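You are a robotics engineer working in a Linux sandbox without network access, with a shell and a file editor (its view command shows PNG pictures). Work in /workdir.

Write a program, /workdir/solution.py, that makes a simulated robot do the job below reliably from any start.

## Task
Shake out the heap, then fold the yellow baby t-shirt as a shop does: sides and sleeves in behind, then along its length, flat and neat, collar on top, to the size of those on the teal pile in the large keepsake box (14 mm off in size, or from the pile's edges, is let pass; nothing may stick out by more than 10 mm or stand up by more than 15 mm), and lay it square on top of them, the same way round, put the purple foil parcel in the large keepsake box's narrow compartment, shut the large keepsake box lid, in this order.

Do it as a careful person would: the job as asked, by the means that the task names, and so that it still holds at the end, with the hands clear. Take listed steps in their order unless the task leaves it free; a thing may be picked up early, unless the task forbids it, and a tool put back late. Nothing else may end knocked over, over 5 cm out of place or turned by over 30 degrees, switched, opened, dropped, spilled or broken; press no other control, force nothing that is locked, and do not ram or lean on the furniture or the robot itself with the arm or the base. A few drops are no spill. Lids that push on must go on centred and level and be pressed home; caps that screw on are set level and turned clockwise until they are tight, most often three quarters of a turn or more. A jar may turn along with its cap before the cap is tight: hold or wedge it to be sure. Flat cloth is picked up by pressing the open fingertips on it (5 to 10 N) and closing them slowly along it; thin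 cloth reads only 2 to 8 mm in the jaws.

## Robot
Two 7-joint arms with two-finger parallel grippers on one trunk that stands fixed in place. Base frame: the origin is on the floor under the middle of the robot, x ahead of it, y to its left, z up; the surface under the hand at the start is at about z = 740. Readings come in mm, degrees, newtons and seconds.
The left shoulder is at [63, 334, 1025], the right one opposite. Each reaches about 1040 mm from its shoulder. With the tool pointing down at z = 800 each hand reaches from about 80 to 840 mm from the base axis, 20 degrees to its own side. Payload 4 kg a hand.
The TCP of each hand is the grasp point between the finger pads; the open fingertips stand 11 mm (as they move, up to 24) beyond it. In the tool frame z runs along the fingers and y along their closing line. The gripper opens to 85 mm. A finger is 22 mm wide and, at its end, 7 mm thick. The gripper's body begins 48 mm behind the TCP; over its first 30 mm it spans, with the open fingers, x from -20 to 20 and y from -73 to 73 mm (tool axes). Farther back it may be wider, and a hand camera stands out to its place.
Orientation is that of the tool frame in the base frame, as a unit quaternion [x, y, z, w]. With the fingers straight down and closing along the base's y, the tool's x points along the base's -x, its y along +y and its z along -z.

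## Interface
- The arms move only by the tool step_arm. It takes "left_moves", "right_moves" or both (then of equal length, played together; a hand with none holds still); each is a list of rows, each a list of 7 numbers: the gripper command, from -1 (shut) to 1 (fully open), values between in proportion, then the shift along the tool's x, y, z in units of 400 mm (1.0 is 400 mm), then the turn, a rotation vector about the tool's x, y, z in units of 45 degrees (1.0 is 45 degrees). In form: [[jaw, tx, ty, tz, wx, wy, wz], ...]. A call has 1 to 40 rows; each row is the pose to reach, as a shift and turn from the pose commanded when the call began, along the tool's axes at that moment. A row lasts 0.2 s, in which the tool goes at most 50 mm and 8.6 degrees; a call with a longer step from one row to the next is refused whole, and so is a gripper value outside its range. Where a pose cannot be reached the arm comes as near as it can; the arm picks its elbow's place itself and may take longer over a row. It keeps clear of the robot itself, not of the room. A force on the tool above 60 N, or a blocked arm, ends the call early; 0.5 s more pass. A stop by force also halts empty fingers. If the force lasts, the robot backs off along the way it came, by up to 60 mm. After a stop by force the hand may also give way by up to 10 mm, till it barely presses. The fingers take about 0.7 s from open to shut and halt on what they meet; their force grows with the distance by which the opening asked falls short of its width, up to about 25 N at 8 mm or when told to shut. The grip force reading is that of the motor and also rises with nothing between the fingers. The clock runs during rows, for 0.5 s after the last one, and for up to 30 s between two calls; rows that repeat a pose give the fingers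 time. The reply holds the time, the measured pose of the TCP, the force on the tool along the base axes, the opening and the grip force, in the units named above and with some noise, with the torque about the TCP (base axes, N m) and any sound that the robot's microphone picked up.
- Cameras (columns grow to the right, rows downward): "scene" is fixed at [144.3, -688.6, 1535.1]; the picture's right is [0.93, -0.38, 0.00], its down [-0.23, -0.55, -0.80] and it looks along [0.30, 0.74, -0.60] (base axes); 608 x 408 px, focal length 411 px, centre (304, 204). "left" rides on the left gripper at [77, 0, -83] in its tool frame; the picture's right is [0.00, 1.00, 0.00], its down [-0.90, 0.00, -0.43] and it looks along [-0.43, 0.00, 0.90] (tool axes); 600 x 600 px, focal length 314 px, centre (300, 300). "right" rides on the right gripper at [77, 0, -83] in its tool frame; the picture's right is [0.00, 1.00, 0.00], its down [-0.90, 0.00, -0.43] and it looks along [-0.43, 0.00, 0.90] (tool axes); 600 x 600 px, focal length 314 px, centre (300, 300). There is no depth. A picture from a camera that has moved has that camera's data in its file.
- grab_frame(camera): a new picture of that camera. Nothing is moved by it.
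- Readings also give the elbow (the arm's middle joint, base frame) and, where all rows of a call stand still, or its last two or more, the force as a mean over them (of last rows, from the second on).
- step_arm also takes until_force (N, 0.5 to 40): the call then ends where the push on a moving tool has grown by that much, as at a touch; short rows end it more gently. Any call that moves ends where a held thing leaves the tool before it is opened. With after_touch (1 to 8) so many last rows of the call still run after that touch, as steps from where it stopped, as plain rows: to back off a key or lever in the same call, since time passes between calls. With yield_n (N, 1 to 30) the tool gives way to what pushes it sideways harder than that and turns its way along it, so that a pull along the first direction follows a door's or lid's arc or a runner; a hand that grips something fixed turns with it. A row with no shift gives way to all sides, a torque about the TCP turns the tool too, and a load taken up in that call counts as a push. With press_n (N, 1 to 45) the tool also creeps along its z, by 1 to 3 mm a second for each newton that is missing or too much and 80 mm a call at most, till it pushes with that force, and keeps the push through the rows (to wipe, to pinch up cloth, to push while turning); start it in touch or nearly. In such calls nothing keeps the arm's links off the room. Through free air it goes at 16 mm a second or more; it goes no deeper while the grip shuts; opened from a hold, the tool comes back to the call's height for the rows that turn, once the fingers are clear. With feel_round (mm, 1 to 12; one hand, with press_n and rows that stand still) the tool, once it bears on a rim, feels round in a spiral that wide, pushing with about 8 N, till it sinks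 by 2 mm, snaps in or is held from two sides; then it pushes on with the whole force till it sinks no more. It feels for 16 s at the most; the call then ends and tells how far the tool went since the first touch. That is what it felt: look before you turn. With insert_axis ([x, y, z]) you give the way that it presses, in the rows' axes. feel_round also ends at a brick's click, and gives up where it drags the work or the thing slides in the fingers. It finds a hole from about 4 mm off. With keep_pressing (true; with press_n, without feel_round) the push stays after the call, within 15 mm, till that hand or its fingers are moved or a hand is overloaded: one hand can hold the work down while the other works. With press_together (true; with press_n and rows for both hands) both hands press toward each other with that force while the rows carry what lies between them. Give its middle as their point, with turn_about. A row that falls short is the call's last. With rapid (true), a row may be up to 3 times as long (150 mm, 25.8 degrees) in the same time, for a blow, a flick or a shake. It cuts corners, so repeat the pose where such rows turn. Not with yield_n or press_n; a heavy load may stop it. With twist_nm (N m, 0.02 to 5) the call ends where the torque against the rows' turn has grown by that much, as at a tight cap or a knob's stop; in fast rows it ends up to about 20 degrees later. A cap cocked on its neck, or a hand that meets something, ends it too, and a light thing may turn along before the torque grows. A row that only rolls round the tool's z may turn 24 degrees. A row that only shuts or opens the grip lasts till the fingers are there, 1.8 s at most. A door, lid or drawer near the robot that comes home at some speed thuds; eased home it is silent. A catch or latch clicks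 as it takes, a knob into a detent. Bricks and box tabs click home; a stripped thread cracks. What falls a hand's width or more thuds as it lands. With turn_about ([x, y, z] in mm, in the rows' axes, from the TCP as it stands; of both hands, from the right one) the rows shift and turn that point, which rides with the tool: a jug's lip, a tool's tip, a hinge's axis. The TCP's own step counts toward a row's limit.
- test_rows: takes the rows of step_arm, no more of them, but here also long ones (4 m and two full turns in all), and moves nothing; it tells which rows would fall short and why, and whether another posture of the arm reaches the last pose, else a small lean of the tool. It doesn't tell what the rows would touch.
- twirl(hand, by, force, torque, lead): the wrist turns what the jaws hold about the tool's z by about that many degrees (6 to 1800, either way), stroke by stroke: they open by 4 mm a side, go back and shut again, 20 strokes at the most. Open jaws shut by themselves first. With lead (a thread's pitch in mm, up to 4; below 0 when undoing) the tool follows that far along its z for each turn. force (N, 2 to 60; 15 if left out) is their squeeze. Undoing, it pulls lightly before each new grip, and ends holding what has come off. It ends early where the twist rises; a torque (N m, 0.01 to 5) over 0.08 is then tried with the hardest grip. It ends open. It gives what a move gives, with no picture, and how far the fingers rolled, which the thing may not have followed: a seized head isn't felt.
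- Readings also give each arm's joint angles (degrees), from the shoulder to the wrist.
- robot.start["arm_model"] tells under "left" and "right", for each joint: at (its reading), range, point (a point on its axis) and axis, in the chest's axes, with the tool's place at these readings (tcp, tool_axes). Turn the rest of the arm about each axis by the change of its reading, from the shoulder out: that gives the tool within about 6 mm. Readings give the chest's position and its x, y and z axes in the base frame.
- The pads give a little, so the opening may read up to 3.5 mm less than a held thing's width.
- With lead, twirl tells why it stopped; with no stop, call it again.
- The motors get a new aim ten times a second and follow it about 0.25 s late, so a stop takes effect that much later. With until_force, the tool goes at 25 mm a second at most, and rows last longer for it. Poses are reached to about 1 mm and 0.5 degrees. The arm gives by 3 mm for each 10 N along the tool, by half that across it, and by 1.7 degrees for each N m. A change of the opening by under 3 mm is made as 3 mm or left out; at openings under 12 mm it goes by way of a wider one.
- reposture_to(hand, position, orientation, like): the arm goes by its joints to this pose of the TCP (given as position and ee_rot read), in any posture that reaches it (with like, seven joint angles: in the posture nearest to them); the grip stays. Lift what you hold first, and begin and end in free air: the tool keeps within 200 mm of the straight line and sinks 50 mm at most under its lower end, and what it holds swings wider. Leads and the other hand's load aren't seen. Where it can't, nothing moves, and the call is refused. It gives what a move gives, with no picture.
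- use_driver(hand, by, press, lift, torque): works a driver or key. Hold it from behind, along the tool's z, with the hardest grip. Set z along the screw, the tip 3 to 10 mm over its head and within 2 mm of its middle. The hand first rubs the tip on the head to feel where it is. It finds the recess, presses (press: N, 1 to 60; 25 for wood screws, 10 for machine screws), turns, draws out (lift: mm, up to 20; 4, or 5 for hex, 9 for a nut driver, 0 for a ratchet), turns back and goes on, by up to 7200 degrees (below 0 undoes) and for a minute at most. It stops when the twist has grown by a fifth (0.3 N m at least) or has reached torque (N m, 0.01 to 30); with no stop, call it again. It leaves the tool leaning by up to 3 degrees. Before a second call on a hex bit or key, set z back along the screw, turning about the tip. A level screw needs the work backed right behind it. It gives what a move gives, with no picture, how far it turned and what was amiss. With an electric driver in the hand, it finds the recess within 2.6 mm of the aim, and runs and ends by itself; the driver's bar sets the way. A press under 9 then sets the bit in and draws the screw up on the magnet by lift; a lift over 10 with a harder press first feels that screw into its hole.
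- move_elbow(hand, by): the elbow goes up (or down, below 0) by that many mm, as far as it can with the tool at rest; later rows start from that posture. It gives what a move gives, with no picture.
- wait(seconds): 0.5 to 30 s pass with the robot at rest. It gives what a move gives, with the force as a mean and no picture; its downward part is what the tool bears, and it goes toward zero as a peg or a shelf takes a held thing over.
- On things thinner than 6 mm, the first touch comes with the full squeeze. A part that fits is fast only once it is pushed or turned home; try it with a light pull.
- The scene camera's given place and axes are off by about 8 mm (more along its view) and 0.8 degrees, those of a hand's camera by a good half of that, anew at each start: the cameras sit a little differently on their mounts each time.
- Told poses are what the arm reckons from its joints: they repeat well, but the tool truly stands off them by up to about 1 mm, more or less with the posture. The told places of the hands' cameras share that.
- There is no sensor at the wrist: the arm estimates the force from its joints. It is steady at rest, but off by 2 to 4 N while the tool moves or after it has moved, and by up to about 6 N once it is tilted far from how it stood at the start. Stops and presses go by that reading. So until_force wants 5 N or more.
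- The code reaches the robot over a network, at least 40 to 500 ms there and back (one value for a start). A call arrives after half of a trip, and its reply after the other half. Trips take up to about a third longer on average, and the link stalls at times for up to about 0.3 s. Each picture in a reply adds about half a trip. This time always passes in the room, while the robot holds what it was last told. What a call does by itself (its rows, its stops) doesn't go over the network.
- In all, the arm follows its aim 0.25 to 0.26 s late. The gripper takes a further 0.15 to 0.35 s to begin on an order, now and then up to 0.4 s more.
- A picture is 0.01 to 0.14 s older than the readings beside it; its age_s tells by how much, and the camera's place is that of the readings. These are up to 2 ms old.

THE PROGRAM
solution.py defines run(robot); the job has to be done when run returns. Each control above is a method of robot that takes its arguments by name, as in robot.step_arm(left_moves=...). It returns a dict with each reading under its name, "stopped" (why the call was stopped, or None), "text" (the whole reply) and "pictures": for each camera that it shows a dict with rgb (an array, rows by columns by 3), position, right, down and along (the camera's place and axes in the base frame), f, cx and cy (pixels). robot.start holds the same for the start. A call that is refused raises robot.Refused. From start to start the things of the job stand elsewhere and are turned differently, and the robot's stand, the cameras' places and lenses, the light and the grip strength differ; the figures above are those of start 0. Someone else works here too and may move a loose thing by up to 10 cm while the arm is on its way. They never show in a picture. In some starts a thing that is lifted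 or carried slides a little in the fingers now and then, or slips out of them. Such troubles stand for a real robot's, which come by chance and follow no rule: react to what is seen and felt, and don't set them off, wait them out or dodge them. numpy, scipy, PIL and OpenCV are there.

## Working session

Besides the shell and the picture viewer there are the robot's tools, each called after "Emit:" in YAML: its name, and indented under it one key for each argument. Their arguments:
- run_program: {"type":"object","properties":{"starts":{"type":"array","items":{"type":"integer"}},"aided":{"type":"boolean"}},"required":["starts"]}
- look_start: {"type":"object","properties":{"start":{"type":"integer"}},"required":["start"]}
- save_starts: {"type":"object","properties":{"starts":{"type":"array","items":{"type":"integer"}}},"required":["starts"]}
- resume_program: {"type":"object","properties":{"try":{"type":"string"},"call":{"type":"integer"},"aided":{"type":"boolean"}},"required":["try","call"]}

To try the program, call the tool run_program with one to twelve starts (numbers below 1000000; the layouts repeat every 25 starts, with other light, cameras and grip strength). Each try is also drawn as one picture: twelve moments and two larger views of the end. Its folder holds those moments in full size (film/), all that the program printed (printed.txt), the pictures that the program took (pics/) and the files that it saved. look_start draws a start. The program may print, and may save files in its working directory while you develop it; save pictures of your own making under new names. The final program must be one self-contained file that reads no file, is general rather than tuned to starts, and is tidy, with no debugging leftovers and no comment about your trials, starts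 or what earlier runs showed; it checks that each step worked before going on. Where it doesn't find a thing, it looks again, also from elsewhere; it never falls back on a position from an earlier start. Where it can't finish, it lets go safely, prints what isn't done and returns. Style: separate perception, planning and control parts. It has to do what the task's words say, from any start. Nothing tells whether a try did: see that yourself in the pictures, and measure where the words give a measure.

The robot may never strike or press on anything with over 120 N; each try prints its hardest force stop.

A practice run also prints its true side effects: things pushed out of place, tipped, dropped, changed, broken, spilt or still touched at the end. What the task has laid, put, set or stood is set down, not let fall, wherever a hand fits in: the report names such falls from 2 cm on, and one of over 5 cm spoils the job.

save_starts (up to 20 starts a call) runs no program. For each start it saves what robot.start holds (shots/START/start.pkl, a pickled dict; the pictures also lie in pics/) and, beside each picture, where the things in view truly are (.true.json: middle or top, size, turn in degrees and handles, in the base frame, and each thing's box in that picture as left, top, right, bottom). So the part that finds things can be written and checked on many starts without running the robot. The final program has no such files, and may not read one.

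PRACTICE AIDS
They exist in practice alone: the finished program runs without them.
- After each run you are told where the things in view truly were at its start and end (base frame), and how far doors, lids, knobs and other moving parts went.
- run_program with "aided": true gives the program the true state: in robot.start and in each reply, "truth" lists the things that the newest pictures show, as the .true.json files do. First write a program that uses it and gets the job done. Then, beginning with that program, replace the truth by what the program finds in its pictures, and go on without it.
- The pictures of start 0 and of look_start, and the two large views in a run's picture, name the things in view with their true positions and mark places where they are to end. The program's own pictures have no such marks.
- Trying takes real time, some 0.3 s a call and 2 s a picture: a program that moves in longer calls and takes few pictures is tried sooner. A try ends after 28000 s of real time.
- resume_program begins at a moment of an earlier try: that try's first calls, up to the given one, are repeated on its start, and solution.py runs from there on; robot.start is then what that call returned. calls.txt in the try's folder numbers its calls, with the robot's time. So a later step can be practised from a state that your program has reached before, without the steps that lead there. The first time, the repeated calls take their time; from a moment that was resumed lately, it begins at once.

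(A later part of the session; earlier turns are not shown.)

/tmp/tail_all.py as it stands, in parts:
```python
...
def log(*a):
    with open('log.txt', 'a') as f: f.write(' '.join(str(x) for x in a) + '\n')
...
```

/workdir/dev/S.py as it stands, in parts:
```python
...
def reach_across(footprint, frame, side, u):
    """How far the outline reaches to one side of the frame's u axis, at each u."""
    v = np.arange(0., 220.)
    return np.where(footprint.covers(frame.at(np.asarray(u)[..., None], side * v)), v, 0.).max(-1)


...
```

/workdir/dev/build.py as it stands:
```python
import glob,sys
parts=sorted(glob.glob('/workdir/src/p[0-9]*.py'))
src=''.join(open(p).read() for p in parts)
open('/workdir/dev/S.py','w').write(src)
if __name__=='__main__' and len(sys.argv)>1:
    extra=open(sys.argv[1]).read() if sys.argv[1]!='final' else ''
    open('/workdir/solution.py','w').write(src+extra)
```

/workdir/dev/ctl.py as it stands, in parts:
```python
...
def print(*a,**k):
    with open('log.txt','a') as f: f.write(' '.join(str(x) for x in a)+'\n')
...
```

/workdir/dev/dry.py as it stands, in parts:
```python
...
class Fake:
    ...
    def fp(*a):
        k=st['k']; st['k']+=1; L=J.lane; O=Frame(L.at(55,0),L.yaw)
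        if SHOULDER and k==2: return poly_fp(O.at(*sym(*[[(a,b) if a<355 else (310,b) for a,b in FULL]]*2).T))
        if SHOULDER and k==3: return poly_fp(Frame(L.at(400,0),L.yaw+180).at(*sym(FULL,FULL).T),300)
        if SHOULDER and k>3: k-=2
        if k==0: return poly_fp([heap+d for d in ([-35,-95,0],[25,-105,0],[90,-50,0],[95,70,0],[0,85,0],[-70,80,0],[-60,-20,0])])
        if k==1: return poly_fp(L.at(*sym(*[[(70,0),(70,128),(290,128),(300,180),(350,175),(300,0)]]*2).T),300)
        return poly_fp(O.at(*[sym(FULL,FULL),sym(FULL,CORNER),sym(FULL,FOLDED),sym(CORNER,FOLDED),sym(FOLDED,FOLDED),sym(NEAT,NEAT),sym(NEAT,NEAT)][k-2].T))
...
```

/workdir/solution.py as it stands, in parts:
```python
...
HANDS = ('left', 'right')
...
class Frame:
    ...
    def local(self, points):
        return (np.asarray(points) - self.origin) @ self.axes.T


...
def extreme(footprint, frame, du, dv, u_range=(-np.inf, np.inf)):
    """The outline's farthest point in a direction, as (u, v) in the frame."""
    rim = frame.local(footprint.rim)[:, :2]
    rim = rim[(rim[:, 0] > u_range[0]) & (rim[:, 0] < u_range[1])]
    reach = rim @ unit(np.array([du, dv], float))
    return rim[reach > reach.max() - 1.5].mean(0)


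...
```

```bash
cd /workdir; cat src/p2_plan.py; cat dev/rr.py dev/lg.py dev/mkres.py dev/mkr.sh dev/vr.py | cut -c1-220
```

```text
# ======================================================================================
# Planning
#
# A hand's pose is [x, y, z, roll, lean_x, lean_y]: the tip of the shut fingers, the compass
# angle of the camera's side (the jaws close across it), and the lean of the fingers from
# straight down, as a level vector in degrees.
# ======================================================================================

TIP = 24.                                   # from the TCP to the tip of the shut fingers
CAMERA = np.array([77., 0., -83. - TIP])    # from that tip, in the tool's axes
WIDE_OPEN = 85.
HOVER = 60.                                 # height from which a hand comes straight down
PARCEL_BITE = 18.
LID_JAWS = 44.
SHOULDER_BITE = 56.                         # how far short of the collar's end the hem is laid
ONTO_PILE = ((-150., 225., 5.), (-133., 176., 5.), (-56., 131., 12.), (3., 75., 20.), (32., 34., 25.), (40., 17., 25.))


def pose(point, roll, lean=0., toward=None):
    return np.r_[point, roll, lean * heading(roll if toward is None else toward)[:2]]


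def shifted(hand_pose, by):
    return hand_pose + np.r_[by, 0., 0., 0.]


def withdrawn(hand_pose, distance):
    return shifted(hand_pose, -distance * tool_axes(hand_pose)[:, 2])


def turned(poses, point, by, forward=np.zeros(3)):
    """Poses taken to another point, turned about the vertical and leant on by a level vector."""
    lean = length(poses[..., 4:])[..., None] * heading(bearing(poses[..., 4:]) + by) + forward
    return np.concatenate([point + 0. * lean, poses[..., 3:4] + by, lean[..., :2]], -1)


def pose_of(tip, axes, roll_near=0.):
    """The poses of a tool with these axes, their roll counted from near a given one."""
    camera, fingers = axes[..., 0], axes[..., 2]
    lean = np.degrees(np.arccos(np.clip(-fingers[..., 2:], -1., 1.))) * heading(bearing(fingers))[..., :2]
    unrolled = tool_axes(np.concatenate([tip, 0. * lean[..., :1], lean], -1))
    roll = np.degrees(np.arctan2(-np.sum(camera * unrolled[..., 1], -1), np.sum(camera * unrolled[..., 0], -1)))
    return np.concatenate([tip, roll_near + wrap(roll[..., None] - roll_near), lean], -1)


def tool_axes(poses):
    """The tool's x, y and z as the columns of a matrix, for each pose."""
    flat = np.reshape(poses, (-1, 6))
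    tilt = Rotation.from_rotvec(np.c_[flat[:, 5], -flat[:, 4], np.zeros(len(flat))], degrees=True)
    x = heading(flat[:, 3])
    upright = np.stack([x, np.cross(x, UP), np.broadcast_to(-UP, x.shape)], -1)
    return (tilt.as_matrix() @ upright).reshape(np.shape(poses)[:-1] + (3, 3))


def finger_reach(opening):
    """How far the fingertips stand beyond the TCP."""
    return TIP - 13. * (opening / WIDE_OPEN) ** 2.6


def pressing(goal, opening, depth):
    """The pose at which the lowest corner of the fingertips is that far below the goal's tip."""
    corner = 11. * np.sin(np.radians(length(goal[4:])))
    return shifted(goal, tool_axes(goal)[:, 2] * (TIP - finger_reach(opening)) + (corner - depth) * UP)


def row_count(a, b, pace=45., turn=8.4):
    """How many rows it takes from one pose to another."""
    lean = length(b[4:] - a[4:])
    return int(np.ceil(max(1., (length(b[:3] - a[:3]) + .42 * lean) / pace, (abs(b[3] - a[3]) + lean) / turn)))


def fit_batched(residuals, count, step, bound, rounds=30, tolerance=.004):
    """Least squares from zero, for residuals that take many trial vectors at once."""
    def slopes(x):
        values = residuals(x + np.vstack([np.zeros(count), step * np.eye(count)]))
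        return (values[1:] - values[0]).T / step

    return least_squares(lambda x: residuals(x[None])[0], np.zeros(count), slopes, bounds=(-bound, bound),
                         x_scale=bound / 2.5, max_nfev=rounds, ftol=tolerance)


class Arm:
    """One arm with its elbow up: where its links lie and how near its limits are."""

    def __init__(self, start, hand):
        model = start['arm_model'][hand]
        joints = np.array(model['point'], float)
        self.hand = hand
        self.shoulder = np.array(start['chest position']) + joints[1] @ np.array(start['chest axes'])
        self.upper, self.fore = length(joints[3] - joints[1]), length(joints[5] - joints[3])
        self.hand_length = length(np.array(model['tcp']) - joints[5]) + TIP

    def links(self, poses, axes):
        wrist = poses[..., :3] - self.hand_length * axes[..., 2]
        span = length(wrist - self.shoulder)[..., None]
        along = (wrist - self.shoulder) / span
        out = np.minimum((self.upper ** 2 - self.fore ** 2 + span ** 2) / (2 * span), self.upper)
        rise = np.sqrt(np.maximum(self.upper ** 2 - out ** 2, 0.))
        return self.shoulder + out * along + rise * unit(UP - along * along[..., 2:]), wrist

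    @staticmethod
    def wrist_angles(forearm, axes):
        """How far the wrist is bent, and the tool rolled."""
        hinge = np.cross(forearm, axes[..., 2])
        return np.degrees([np.arccos(np.clip(np.sum(forearm * axes[..., 2], -1), -1., 1.)),
                           np.arctan2(np.sum(hinge * axes[..., 0], -1), -np.sum(hinge * axes[..., 1], -1))])

    def margin(self, elbow, wrist, axes):
        """The distance from the nearest limit of reach or joint, in mm or their like."""
        span = length(wrist - self.shoulder)
        bend, twist = self.wrist_angles(unit(wrist - elbow), axes)
        return np.min([self.upper + self.fore - 8. - span, span - 260., length(wrist[..., :2]) - 230., 3. * (117. - bend),
                       2. * (172. - abs(twist)) + 4. * np.maximum(25. - bend, 0.) ** 2], 0)

    def spheres(self, poses, axes, elbow, wrist, opening):
        """Centres and radii of spheres that hold fingers (the first four), hand and arm."""
        w = opening / 2
        paired = [(0., w + 2., -13., 9.), (0., w + 6., -33., 11.), (0., w + 15., -56., 16.),
                  (0., .6 * w + 24., -88., 22.), (52., 24., -205., 24.)]
        hand = np.array([(x, s * y, z, r) for x, y, z, r in paired for s in (1, -1)] +
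                        [(*CAMERA, 26.), (0., 0., -125., 42.)] + [(0., 0., z, 46.) for z in (-175., -228., -280.)])
        arm = [wrist + f * (elbow - wrist) for f in (0., .2, .4, .7, 1.)] + [(elbow + self.shoulder) / 2]
        centres = poses[..., None, :3] + hand[:, :3] @ np.swapaxes(axes, -1, -2)
        return np.concatenate([centres, np.stack(arm, -2)], -2), np.r_[hand[:, 3], np.full(len(arm), 47.)]

    def facing(self, hand_pose):
        """The compass angle from the shoulder to the wrist."""
        return bearing(self.links(hand_pose, tool_axes(hand_pose))[1] - self.shoulder)

    def unwound(self, hand_pose):
        """The same pose, with its roll counted from the middle of the last joint's range."""
        facing, unwound = self.facing(hand_pose), np.array(hand_pose)
        unwound[..., 3] = facing + wrap(unwound[..., 3] - facing)
        return unwound

    def elbow_up_joints(self, hand_pose):
        axes, facing = tool_axes(hand_pose), self.facing(hand_pose)
        elbow, wrist = self.links(hand_pose, axes)
        upper, forearm, normal = unit(elbow - self.shoulder), unit(wrist - elbow), heading(facing + 90.)
        tilts = np.degrees(np.arctan2([upper @ heading(facing), forearm @ heading(facing)], [upper[2], forearm[2]]))
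        swivel = np.degrees(np.arctan2(axes[:, 2] @ normal, axes[:, 2] @ np.cross(normal, forearm)))
        (bend, twist), side = self.wrist_angles(forearm, axes), SIDE[self.hand]
        return [-side * facing, tilts[0], 0., wrap(tilts[1] - tilts[0]), side * swivel, bend, -side * twist]


class Room:
    """What the arms must keep clear of: the table and some blocks."""

    def __init__(self, table, box=None, parcel=None, hollow=False, lid=True):
        self.table, self.blocks = table, []
        if box is not None and hollow:
            a, b, t = *BOX_HALF, BOX_WALL / 2
            for s in (1, -1):
                self.add(box, (s * (a - t), 0.), (t, b), BOX_HEIGHT)
                self.add(box, (0., s * (b - t)), (a, t), BOX_HEIGHT)
            self.add(box, (0., DIVIDER_OFFSET), (a, 2.), DIVIDER_HEIGHT)
        elif box is not None:
            self.add(box, (0., 0.), BOX_HALF, BOX_HEIGHT + (0. if lid else LID_THICKNESS))
        if box is not None and lid:
            middle = lid_point(box, LID_LENGTH / 2 + 4., 0., above=30.)
            axes = unit(np.array([lid_point(box, 1., 0.), lid_point(box, 0., 1.), lid_point(box, 0., 0., above=1.)])
                        - lid_point(box, 0., 0.))
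            self.blocks.append((middle, axes, np.array([LID_LENGTH / 2 + 6., BOX_HALF[1], 30.])))
        if parcel is not None:
            self.add(parcel, (0., 0.), PARCEL_SIZE[:2] / 2, PARCEL_SIZE[2])

    def add(self, frame, middle, half, height):
        self.blocks.append((frame.at(*middle, height / 2), frame.axes, np.r_[half, height / 2]))

    def distance(self, points):
        nearest = np.full(points.shape[:-1], 500.)
        for middle, axes, half in self.blocks:
            out = abs((points - middle) @ axes.T) - half
            nearest = np.minimum(nearest, length(np.maximum(out, 0.)) + np.minimum(out.max(-1), 0.))
        return nearest

    def clearance(self, centres, radii):
        over_table = (centres[..., 4:, 2] - radii[4:]).min(-1) - self.table + 10.
        return np.minimum((self.distance(centres) - radii).min(-1), over_table)


class Planner:
    """Chooses hand poses and paths that are within reach and clear of the room and each other."""
    WANTED = 22.
    HOPELESS = 75.

    def __init__(self, start, room):
        self.arms = {hand: Arm(start, hand) for hand in HANDS}
        self.room = room

    def body(self, hand, poses, opening):
        """An arm's leeway from its limits and from the room, and its spheres."""
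        arm, axes = self.arms[hand], tool_axes(poses)
        elbow, wrist = arm.links(poses, axes)
        centres, radii = arm.spheres(poses, axes, elbow, wrist, opening)
        return arm.margin(elbow, wrist, axes), self.room.clearance(centres, radii), (centres, radii)

    @staticmethod
    def gap(one, other):
        (a, ra), (b, rb) = one, other
        squares = (a * a).sum(-1)[..., :, None] + (b * b).sum(-1)[..., None, :] - 2 * a @ np.swapaxes(b, -1, -2)
        return (np.sqrt(np.maximum(squares, 0.)) - ra[:, None] - rb).min((-1, -2))

    def trouble(self, leeway):
        return (np.maximum(self.WANTED - leeway, 0.) / 7.) ** 2 + (np.maximum(6. - leeway, 0.) / 1.5) ** 2

    def choose(self, options, opening):
        """The cheapest option for each hand.

        options: hand -> (poses, costs), where each option is a run of poses that must all be
        feasible.  Returns hand -> run, and the cost.
        """
        best = {}
        for hand, (runs, costs) in options.items():
            reach, clear, (centres, radii) = self.body(hand, runs, opening)
            costs = costs + (self.trouble(reach) + self.trouble(clear)).max(1)
            keep = np.argsort(costs)[:60]
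            best[hand] = runs[keep], costs[keep], centres[keep], radii
        if len(best) == 1:
            (hand, (runs, costs, _, _)), = best.items()
            return {hand: runs[0]}, costs[0]
        (left, left_costs, a, ra), (right, right_costs, b, rb) = best['left'], best['right']
        total = left_costs[:, None] + right_costs + self.trouble(self.gap((a[:, None], ra), (b[None], rb))).max(-1)
        i, j = np.unravel_index(total.argmin(), total.shape)
        return {'left': left[i], 'right': right[j]}, total[i, j]

    def decide(self, alternatives, opening):
        """The runs of the cheapest of several sets of options, if they can be reached at all."""
        runs, cost = min((self.choose(options, opening) for options in alternatives), key=lambda choice: choice[1])
        if cost > self.HOPELESS:
            raise Setback('the cloth lies out of reach')
        return runs

    def either_hand(self, points, rolls, opening, favourite='left', **freedom):
        """The hand that is better placed for a run of points, and its poses there."""
        options = {hand: self.grip_options(hand, points, rolls, **freedom) for hand in HANDS}
        (hand, run), = self.decide([{hand: (runs, costs + (hand != favourite))}
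                                    for hand, (runs, costs) in options.items()], opening).items()
        return hand, run

    def grip_options(self, hand, points, rolls, play=90., lean_most=50., stiffness=24.):
        """Poses over the points, near one of the rolls, leaning only about the jaws' closing line."""
        offs = [s * off for off in (10., 20., 30., 45., 60., 75., 90.) if off <= play for s in (1, -1)]
        rank, off, lean = np.array(list(product(range(len(rolls)), [0.] + offs, np.arange(-lean_most, lean_most + 1., 5.)))).T
        roll = np.array(rolls)[rank.astype(int)] + off
        runs = np.zeros((len(roll), len(points), 6))
        runs[..., :3], runs[..., 4:] = points, (lean[:, None] * heading(roll))[:, None, :2]
        runs[..., 3] = roll[:, None]
        runs[..., 3] = self.arms[hand].unwound(runs[:, 0])[:, 3:4]
        return runs, .3 * rank + (off / stiffness) ** 2 + (lean / 22.) ** 2

    def pair_options(self, frame, places):
        """Grips for both hands side by side, at (u, half their distance), closing along u."""
        return {hand: self.grip_options(hand, [frame.at(u, SIDE[hand] * v) for u, v in places],
                                        [frame.yaw - SIDE[hand] * 90., frame.yaw + SIDE[hand] * 90.])
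                for hand in HANDS}

    def parking(self, hand, beside, busy):
        """Where an idle hand is out of the view of a point and clear of the other hand's poses."""
        ys = np.arange(np.clip(SIDE[hand] * beside[1] + 360., 230., 650.), 760., 50.)
        poses = np.array([pose((340., SIDE[hand] * y, self.room.table + 430.), SIDE[hand] * 20.) for y in ys])
        gaps = self.gap(self.body(hand, poses[:, None], WIDE_OPEN)[2], self.body(OTHER[hand], np.array(busy), WIDE_OPEN)[2])
        return self.arms[hand].unwound(poses[np.minimum(gaps.min(1), 90.).argmax()])

    def viewpoint(self, hand, target, distance, sight=-UP, roll=None):
        """A pose whose camera sees the target from that far off, as nearly along `sight` as may be."""
        grid = np.array(list(product(np.arange(-90., 91., 15.), *[np.arange(-40., 41., 8.)] * 2)))
        poses = np.c_[np.zeros((len(grid), 3)), grid]
        poses[:, 3] += bearing(target - self.arms[hand].shoulder) if roll is None else roll
        axes = tool_axes(poses)
        rays = axes @ np.array([-np.sin(np.radians(8.)), 0., np.cos(np.radians(8.))])
        poses[:, :3] = target - distance * rays - axes @ CAMERA
        off = np.degrees(np.arccos(np.clip(rays @ unit(sight), -1., 1.)))
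        costs = (off / 8.) ** 2 + (grid[:, 0] / (70. if roll is None else 20.)) ** 2
        return self.arms[hand].unwound(self.choose({hand: (poses[:, None], costs)}, WIDE_OPEN)[0][hand][0])

    def ease(self, ways, slack, openings, lowest=-np.inf):
        """Bend both hands' ways, each entry by about its slack at the most, till they run free.

        ways, slack: arrays (hand, waypoint, 6).  Returns the new ways and by how much they still
        fall short of being free.
        """
        steps = [max(row_count(way[k], way[k + 1], 40., 10.) for way in ways) for k in range(ways.shape[1] - 1)]
        marks = np.concatenate([k + np.arange(n) / n for k, n in enumerate(steps)] + [[len(steps)]])
        blend = np.maximum(1. - abs(marks[:, None] - np.arange(ways.shape[1])), 0.)
        free = slack > 0

        def bent(x):
            trial = np.repeat(ways[None], len(x), 0)
            trial[:, free] += x * slack[free]
            return trial

        def leeways(x):
            poses = blend @ bent(x)
            bodies = [self.body(hand, poses[:, i], openings[hand]) for i, hand in enumerate(HANDS)]
            return np.stack([*bodies[0][:2], *bodies[1][:2], self.gap(bodies[0][2], bodies[1][2]),
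                             poses[..., 2].min(1) - lowest + self.WANTED], -1)

        def residuals(x):
            short = np.maximum(self.WANTED - leeways(x), 0.).reshape(len(x), -1)
            return np.c_[x, short / 6.]

        x = np.zeros(free.sum())
        leeway = leeways(x[None])[0]
        ends = leeway[0] if free[:, -1].any() else np.minimum(leeway[0], np.maximum(leeway[-1], 0.))
        if len(x) and np.any(leeway < self.WANTED - 5.):
            x = fit_batched(residuals, len(x), .02, 2.5, 14, .02).x
            leeway = leeways(x[None])[0]
        return bent(x[None])[0], (np.minimum(ends - 1., 10.) - leeway).max()

    def route(self, now, goals, openings):
        """Free ways for empty hands from where they are to their goals."""
        a = np.array([now[hand] for hand in HANDS])
        b = np.array([goals.get(hand, now[hand]) for hand in HANDS])
        moves = np.array([[hand in goals] for hand in HANDS])
        lowest = min(self.room.table + 50., a[:, 2].min(), b[:, 2].min())
        best = self.ease(np.stack([a, b], 1), np.zeros((2, 2, 6)), openings, lowest)
        for lift, back in ((50., 0.), (170., 60.), (330., 0.), (200., 200.), (330., 200.)):
            if best[1] <= 0.:
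                break
            vias = np.stack([a + f * (b - a) for f in (.1, .5, .9)], 1)
            vias[..., 2] = np.maximum(vias[..., 2], self.room.table + 60. + lift)
            vias[..., 0] = np.minimum(vias[..., 0], np.maximum(vias[..., 0] - back, 300.))
            vias = np.where(moves[..., None], vias, a[:, None])
            slack = np.zeros((2, 5, 6))
            slack[:, 1:4] = moves[..., None] * np.array([70., 70., 70., 25., 18., 18.])
            trial = self.ease(np.concatenate([a[:, None], vias, b[:, None]], 1), slack, openings, lowest)
            best = min(best, trial, key=lambda t: t[1])
        return best


def plan_lane(table, near, box, parcel, start):
    """The place to fold at: a frame on the table's near edge, between box and parcel."""
    planner = Planner(start, Room(table, box, parcel))
    u = np.arange(50., 411., 20.)[:, None]
    v = np.interp(u, (50., 130., 300., 330., 410.), (110., 205., 195., 140., 135.)) * np.linspace(-1., 1., 11)

    def room_cost(lane):
        spare = planner.room.distance(lane.at(u, v, 20.)).min()
        return (max(60. - spare, 0.) / 12.) ** 2 + (lane.yaw / 8.) ** 2

    def reach_cost(lane):
        return sum(weight * planner.choose(planner.pair_options(lane, [place]), 40.)[1]
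                   for place, weight in (((392., 62.), .5), ((395., 112.), .3), ((295., 185.), .2)))

    lanes = [Frame(np.array([near, box.at(0., BOX_HALF[1])[1] + y, table]), yaw)
             for y, yaw in product(np.arange(170., 351., 20.), (-8., 0., 8., 16.))]
    return min(sorted(lanes, key=room_cost)[:12], key=lambda lane: room_cost(lane) + reach_cost(lane))


def plan_side_views(planner, grip):
    """Three level poses of the left hand, side by side, that face the low end of a hanging shirt."""
    rows = [np.array([pose(Frame(grip, yaw).at(-235., v, -335.), yaw, 90.) for v in (105., 5., -95.)])
            for yaw in (-90., -100., -80., -110.)]
    return max(rows, key=lambda row: min(np.min(planner.body('left', row, WIDE_OPEN)[:2]), 12.))


def flip_arc(start, end, drop, lean):
    """The way of a pinched edge that is turned over from one pose to another, ending leant onward."""
    span, back = length((end - start)[:2]), unit((start - end)[:2])
    end = end + np.r_[0., 0., drop, 0., (lean - end[4:] @ back) * back]
    return [shifted(start + f * (end - start), rise * span * UP)
            for f, rise in ((.08, .2), (.3, .38), (.55, .41), (.85, .22), (1., 0.))]


def plan_last_fold(planner, strip, pile, hem_u, half):
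    """Each hand's poses from the hem, over the shoulder (at 2) and aloft, down onto the pile, and their cost.

    Best are upright jaws that close along the shirt.  At the hem, at the shoulder, before the box
    and on the pile they are turned and leant sideways as far as reach and room require.
    """
    u, height, forward = np.array(ONTO_PILE).T
    stage = np.r_[0., .4, 1., 1., 1., 1.33, 1.67, np.linspace(2., 3., len(u))]
    blend = np.maximum(1. - abs(stage[:, None] - np.arange(4)), 0.)
    yaws = strip.yaw + wrap(pile.yaw - strip.yaw) * blend[:, 2:].sum(1)
    forward = np.r_[0., 3., np.full(5, 7.), forward]
    points = {}
    for hand, side in SIDE.items():
        folding = strip.at([hem_u[hand], .7 * hem_u[hand], SHOULDER_BITE, SHOULDER_BITE + 110., SHOULDER_BITE + 110.],
                           side * half, [0., 110., 0., 160., 280.])
        laying = pile.at(u, side * half, height)
        points[hand] = np.vstack([folding, np.linspace(folding[-1], laying[0], 4)[1:-1], laying])

    def poses(x, hand, quarter):
        skew, sideways, onward = (x[:, part] @ blend[:, stages].T for part, stages in (
            (np.s_[:4], np.s_[:]), (np.s_[4:8], np.s_[:]), (np.s_[8:], np.s_[2:])))
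        roll = yaws + skew + quarter
        lean = sideways[..., None] * heading(roll) + (forward + onward)[..., None] * heading(yaws + skew)
        return np.concatenate([points[hand] + 0. * lean, roll[..., None], lean[..., :2]], -1)

    def residuals(x, quarters):
        parts, spheres = [], []
        for hand, quarter, own in zip(HANDS, quarters, (x[:, :10], x[:, 10:])):
            reach, clear, body = planner.body(hand, poses(own, hand, quarter), 34.)
            spheres.append(body)
            parts += [own / [22., 10., 25., 12., 26., 24., 40., 28., 14., 12.], np.diff(own[:, :4]) / [20., 18., 18.],
                      np.diff(own[:, 4:8]) / [22., 16., 16.], np.sqrt(planner.trouble(np.c_[reach, clear]) / 2.)]
        return np.hstack([*parts, np.sqrt(planner.trouble(planner.gap(*spheres)) / 4.)])

    fits = [(fit_batched(lambda x: residuals(x, quarters), 20, .3, 60.), quarters) for quarters in product((-90., 90.), repeat=2)]
    fit, quarters = min(fits, key=lambda f: f[0].cost)
    runs = {hand: poses(own[None], hand, quarter)[0] for hand, quarter, own in zip(HANDS, quarters, fit.x.reshape(2, 10))}
    return {hand: run + (planner.arms[hand].unwound(run[0]) - run[0]) for hand, run in runs.items()}, 2 * fit.cost


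def plan_transfer(planner, hand, source, target):
    """Poses of a hand that grips the parcel across its width at two places, and their cost."""
    runs, costs = [], []
    for first, second, lean in product((0., 180.), (0., 180.), np.arange(-40., 41., 5.)):
        tip = PARCEL_SIZE[2] - PARCEL_BITE + 7. * abs(np.sin(np.radians(lean)))
        runs.append([planner.arms[hand].unwound(pose(frame.at(0., 0., tip + above), frame.yaw + flip, lean))
                     for frame, flip, above in ((source, first, HOVER), (target, second, HOVER))])
        costs.append((lean / 18.) ** 2 + abs(runs[-1][1][3] - runs[-1][0][3]) / 180.)
    chosen, cost = planner.choose({hand: (np.array(runs), np.array(costs))}, 50.)
    return shifted(chosen[hand], -HOVER * UP), cost


def plan_lid(planner, box):
    """A hand and its way round the lid's arc, with its jaws loosely round a free corner."""
    angles, progress = np.linspace(LID_OPEN, 5.6, 12), np.linspace(0., 1., 12)[:, None]
    hinge = lid_point(box, 0., 0.)
    out, above = lid_point(box, 1., 0., angles) - hinge, lid_point(box, 0., 0., angles, 1.) - hinge
    runs, costs = [], []
    for side, camera, first, last, skew in product((1, -1), (1, -1), (10., 35., 60., 85.), (5., 25., 45., 65.), (0., 15., 30.)):
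        slant, tilt = np.radians(first + progress * (last - first)), np.radians(skew) * (1. - progress)
        inward = -np.cos(slant) * side * box.axes[1] - np.sin(slant) * out
        fingers = np.cos(tilt) * inward + np.sin(tilt) * above
        closing = camera * (np.cos(tilt) * above - np.sin(tilt) * inward)
        tips = lid_point(box, LID_LENGTH - 18., side * (BOX_HALF[1] - 18.), angles, LID_THICKNESS / 2 + 9. * np.tan(tilt[:, 0]))
        run = pose_of(tips, np.stack([np.cross(closing, fingers), closing, fingers], -1))
        run[:, 3] = np.unwrap(run[:, 3], period=360.)
        runs.append([withdrawn(run[0], 75.), *run, withdrawn(run[-1], 55.)])
        costs.append(abs(last - first) / 60. + (skew / 20.) ** 2)
    plans = [planner.choose({hand: (np.array(runs), np.array(costs))}, LID_JAWS) for hand in HANDS]
    (hand, run), = min(plans, key=lambda plan: plan[1])[0].items()
    return hand, run + (planner.arms[hand].unwound(run[0]) - run[0])
import sys,glob,pickle,numpy as np,cv2,os
sys.path.insert(0,'/workdir/dev')
import build
from S import *
from geo import loadpic
from mont import montage
from show import topview
np.set_printoptions(precision=1,suppress=True,linewidth=220)
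SH='yellow baby t-shirt'
class Run:
    def __init__(s,n,k='*'):
        s.n=n; s.dir=sorted(glob.glob(f'/workdir/runs/{k}_start{n}'))[-1]; s.rec=pickle.load(open(s.dir+'/rec.pkl','rb'))
        fs=sorted((f for f in glob.glob(s.dir+'/pics/*.png') if '/000_' not in f and 'scene' not in f),key=lambda f:int(os.path.basename(f).split('_')[0]))
        fs=fs[1:] if len(fs)==len(s.rec)+1 else fs
        for r,f in zip(s.rec,fs): r['file']=f
    def file(s,r): return r['file']
    def pic(s,r): return Picture(loadpic(s.file(r)),r['mount'])
    def sel(s,*names): return [r for r in s.rec if all(n in r['where'] for n in names)]
    def st(s,r,k):
        v=r['state'][k]; return Frame(*v) if k in('box','pile','parcel','lane') and v is not None else v
    def fp(s,r):
        p=s.pic(r); a=(s.st(r,'bounds'),s.st(r,'box')); m=locate_shirt([p],s.st(r,'table'),*a); return Footprint([p],m,*a)
def starts(k): return sorted(int(d.split('start')[1]) for d in glob.glob(f'/workdir/runs/{k:03d}_start*'))
import sys,glob,re
d=sorted(glob.glob(f'/workdir/runs/*_start{sys.argv[1]}'))[-1]; a,b=int(sys.argv[2]),int(sys.argv[3]); q=len(sys.argv)>4
for l in open(d+'/log.txt'):
    m=re.match(r'(\d+) ',l)
    if m and a<=int(m.group(1))<=b:
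        l=re.sub(r'-?\d+\.\d*(?=[ \]])',lambda m:m.group(0) if 0 else '%g'%round(float(m.group(0)),1 if abs(float(m.group(0)))<10 or 730<float(m.group(0))<830 else 0),l)
        l=re.sub(r' +',' ',l).replace('[ ','[').replace(' ]',']')
        if not q: l=re.sub(r' q\[[^\]]*\]','',l)
        l=re.sub(r'<[a-z_]+<[a-z_]+','',l)
        print(l.strip()[:330])
"""state literals for resuming: mkres.py try:call ... -> res_state.py"""
import sys,pickle,numpy as np
out={}
for a in sys.argv[1:]:
    t,c=a.split(':'); n=int(t.split('start')[1]); rec=[r for r in pickle.load(open(f'/workdir/runs/{t}/rec.pkl','rb')) if r['n']<=int(c)]
    st=pickle.load(open(f'/workdir/shots/{n%25}/start.pkl','rb'))
    out[n]=dict(state=rec[-1]['state'],mount={h:[r for r in rec if r['cam']==h][-1]['mount'] for h in('left','right')},model=st['arm_model'],chest=(st['chest position'],st['chest axes']))
    box=[r for r in pickle.load(open(f'/workdir/runs/{t}/rec.pkl','rb'))]
    out[n]['mount']={h:[r for r in box if r['cam']==h][-1]['mount'] for h in('left','right')}
open('/workdir/dev/res_state.py','w').write('RES = pickle.loads(%r)\n'%pickle.dumps(out)+'''
_run = run
def run(robot):
    R = RES[START]; s = dict(robot.start); print(sorted(s)[:40]) if 'arm_model' not in s and 0 else 0
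    s.setdefault('arm_model', R['model']); s.setdefault('chest position', R['chest'][0]); s.setdefault('chest axes', R['chest'][1])
    P = Proxy(robot); P.start = s; job = P.job = Job(P)
    for k, v in R['state'].items(): setattr(job, k, Frame(*v) if k in ('box', 'pile', 'parcel', 'lane') and v is not None else v)
    job.hands.mount = R['mount']; job.furnish()
    try: resumed(job)
    except Exception as e: log('FAILED', traceback.format_exc()); print('FAILED', repr(e)[:100])
''')
cd /workdir/dev; cat res_state.py vlib.py vr.py > /tmp/vr.py; ./mk.sh /tmp/vr.py
def resumed(job):
    fp = job.shirt_outline(); frame = strip_frame(fp, Frame(job.lane.at(55., 0.), job.lane.yaw))
    fold_M(job, frame, fp, press=3., lean0=7., reach=40.)
    stereo(job, 'right', job.pile.at(0., 0., 20.), job.pile.yaw)
```

```bash
cd /workdir/dev; : > vlib.py; cat > logs.py <<'E'

def _wrap(owner, name, after):
    old = getattr(owner, name) if isinstance(owner, type) else globals()[name]
    def new(*a, **k):
        try: r = old(*a, **k)
        except Setback as e:
            log('   #', name, 'raised', e); raise
        try: log('   #', name, after(r, *a, **k))
        except Exception as e: log('   # logfail', name, repr(e))
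        return r
    if isinstance(owner, type): setattr(owner, name, new)
    else: globals()[name] = new
def _r(x): return np.round(np.asarray(x, float), 1).tolist()
_wrap(Stack, '__init__', lambda r, s, *a: ('bounds', _r(s.bounds), 'top', _r(s.top), 'level', _r(s.level), {k: _r(v) for k, v in s.errors.items()}))
def _flat(r, s, fp, hem, width):
    return 'flaw %.2f width %.0f depth %.0f sleeves' % (s.flaw, width, hem.local(fp.rim)[:, 0].max()), [_r(extreme(fp, s.frame, 0., side, (30., 200.))) for side in (1, -1)], 'area', fp.area
_wrap(FlatShirt, '__init__', _flat)
_wrap(None, 'find_hem', lambda r, fp: (r and (_r(r[0].origin), _r(r[0].yaw), _r(r[1])), 'area', fp.area, 'print', fp.print_area))
_wrap(None, 'nearest_cloth', lambda r, p, strip, v: (_r(r), _r(v)))
_wrap(None, 'hanging_tips', lambda r, p, grip: [_r(t - grip) for t in r])
_wrap(None, 'plan_last_fold', lambda r, p, strip, pile, hem_u, half: ('cost', _r(r[1]), {h: _r(hem_u[h]) for h in HANDS}, 'half', _r(half), 'strip', _r(strip.origin), _r(strip.yaw), {h: _r(r[0][h][[0, 2, -1], 3:]) for h in HANDS}))
_wrap(None, 'pile_moved', lambda r, *a, **k: r)
_wrap(None, 'parcel_in_slot', lambda r, *a: r)
_wrap(None, 'lid_is_shut', lambda r, *a: r)
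_wrap(Job, 'turn_over', lambda r, s, frame, *a: _r(a))
_wrap(Job, 'stroke_in', lambda r, s, frame, *a: _r(a))
_wrap(Job, 'neaten_strip', lambda r, s, *a: ([_r(reach_across(r[1], r[0], side, np.arange(30., 341., 30.))) for side in (1, -1)]))
for _n in ('lay_by_cuffs', 'lay_by_hem', 'lay_by_shoulders', 'fold_onto_pile', 'take_shirt_back', 'move_parcel', 'fold_side', 'measure_box'):
    _wrap(Job, _n, lambda r, *a, **k: 'done')
_wrap(Job, 'stack_shirt', lambda r, *a: (print('stack', r), r)[1])
E
cat > v.py <<'E'
FOLDING_ROUNDS = 2
SPREADING_MOVES = 8
def variant(job): return ['survey', 'stack_shirt', 'stow_parcel', 'shut_lid']
E
cat > mk.sh <<'E'
#!/bin/bash
cd /workdir/dev && cat tail.py logs.py $1 > /tmp/tail_all.py && python3 build.py /tmp/tail_all.py && python3 -m py_compile /workdir/solution.py && echo built
E
./mk.sh v.py; cat dry.py | head -40
```

```text
built
"""kinematic dry run of the whole job with scripted perception"""
import build,sys,time,pickle,numpy as np,cv2,json
import S
from S import *
from kin import Kin
from geo import load
from scipy.spatial.transform import Rotation as Rot
np.set_printoptions(precision=0,suppress=True,linewidth=200)
EDGE=json.load(open('/workdir/dev/edges.json'))
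class Fake:
    class Refused(Exception): pass
    def __init__(s,n):
        s.start,s.T=load(n); s.K={h:Kin(s.start,h) for h in HANDS}
        s.q={h:np.array(s.start[h+'_joint angles']) for h in HANDS}; s.w={h:85 for h in HANDS}; s.t=0; s.n=0
        s.p={h:np.array(s.start[h+'_position']) for h in HANDS}; s.R={h:Rot.from_quat(s.start[h+'_ee_rot']) for h in HANDS}
        s.issues=[]; s.job=None; s.held=3.; s.drift=0
    def reply(s,stopped=None):
        r=dict(t=s.t,stopped=stopped,text='')
        for h in HANDS:
            r.update({h+'_position':s.p[h].tolist(),h+'_ee_rot':s.R[h].as_quat().tolist(),h+'_gripper_width':max(s.w[h],s.held),h+'_joint angles':s.q[h].tolist(),h+'_elbow':s.K[h].fk(s.q[h])[2][3].tolist(),h+'_grip_force':10.})
        return r
    def where(s):
        f=sys._getframe(); names=[]
        while f:
            if f.f_code.co_filename.endswith('S.py') and isinstance(f.f_locals.get('self'),Job): names.append(f.f_code.co_name)
            f=f.f_back
        return '<'.join(names[:3])
    def step_arm(s,left_moves=None,right_moves=None,rapid=False,until_force=None):
        M={h:m for h,m in(('left',left_moves),('right',right_moves)) if m}; p0=dict(s.p); R0=dict(s.R); bad={}; worst=[99,99]
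        n=len(next(iter(M.values()))); stopped=None
        if until_force and 'take_parcel' not in s.where(): n=max(1,n-(7 if n<17 else 3)); stopped='touch'
        for i in range(n):
            B=[]
            for h,m in M.items():
                r=np.array(m[i]); p=p0[h]+R0[h].apply(r[1:4]*400); R=R0[h]*Rot.from_rotvec(r[4:]*45,degrees=True); f=3 if rapid else 1
                if np.linalg.norm(p-s.p[h])>50*f or np.degrees((s.R[h].inv()*R).magnitude())>8.6*f: bad['long']=(h,i,np.linalg.norm(p-s.p[h]).round(),np.degrees((s.R[h].inv()*R).magnitude()).round(1))
                q,ok=s.K[h].ik(p,R.as_matrix(),s.q[h],iters=12,margin=.5); s.p[h]=p; s.R[h]=R; s.w[h]=(r[0]+1)*42.5
                # pull the elbow back up, as the planner assumes
                x=pose_of(p+TIP*R.apply([0,0,1]),R.as_matrix(),0.); arm=s.job.planner.arms[h]; e=arm.links(x,tool_axes(x))[0]
                _,_,P,A=s.K[h].fk(q); s.drift=max(s.drift,length(P[3]-e))
```

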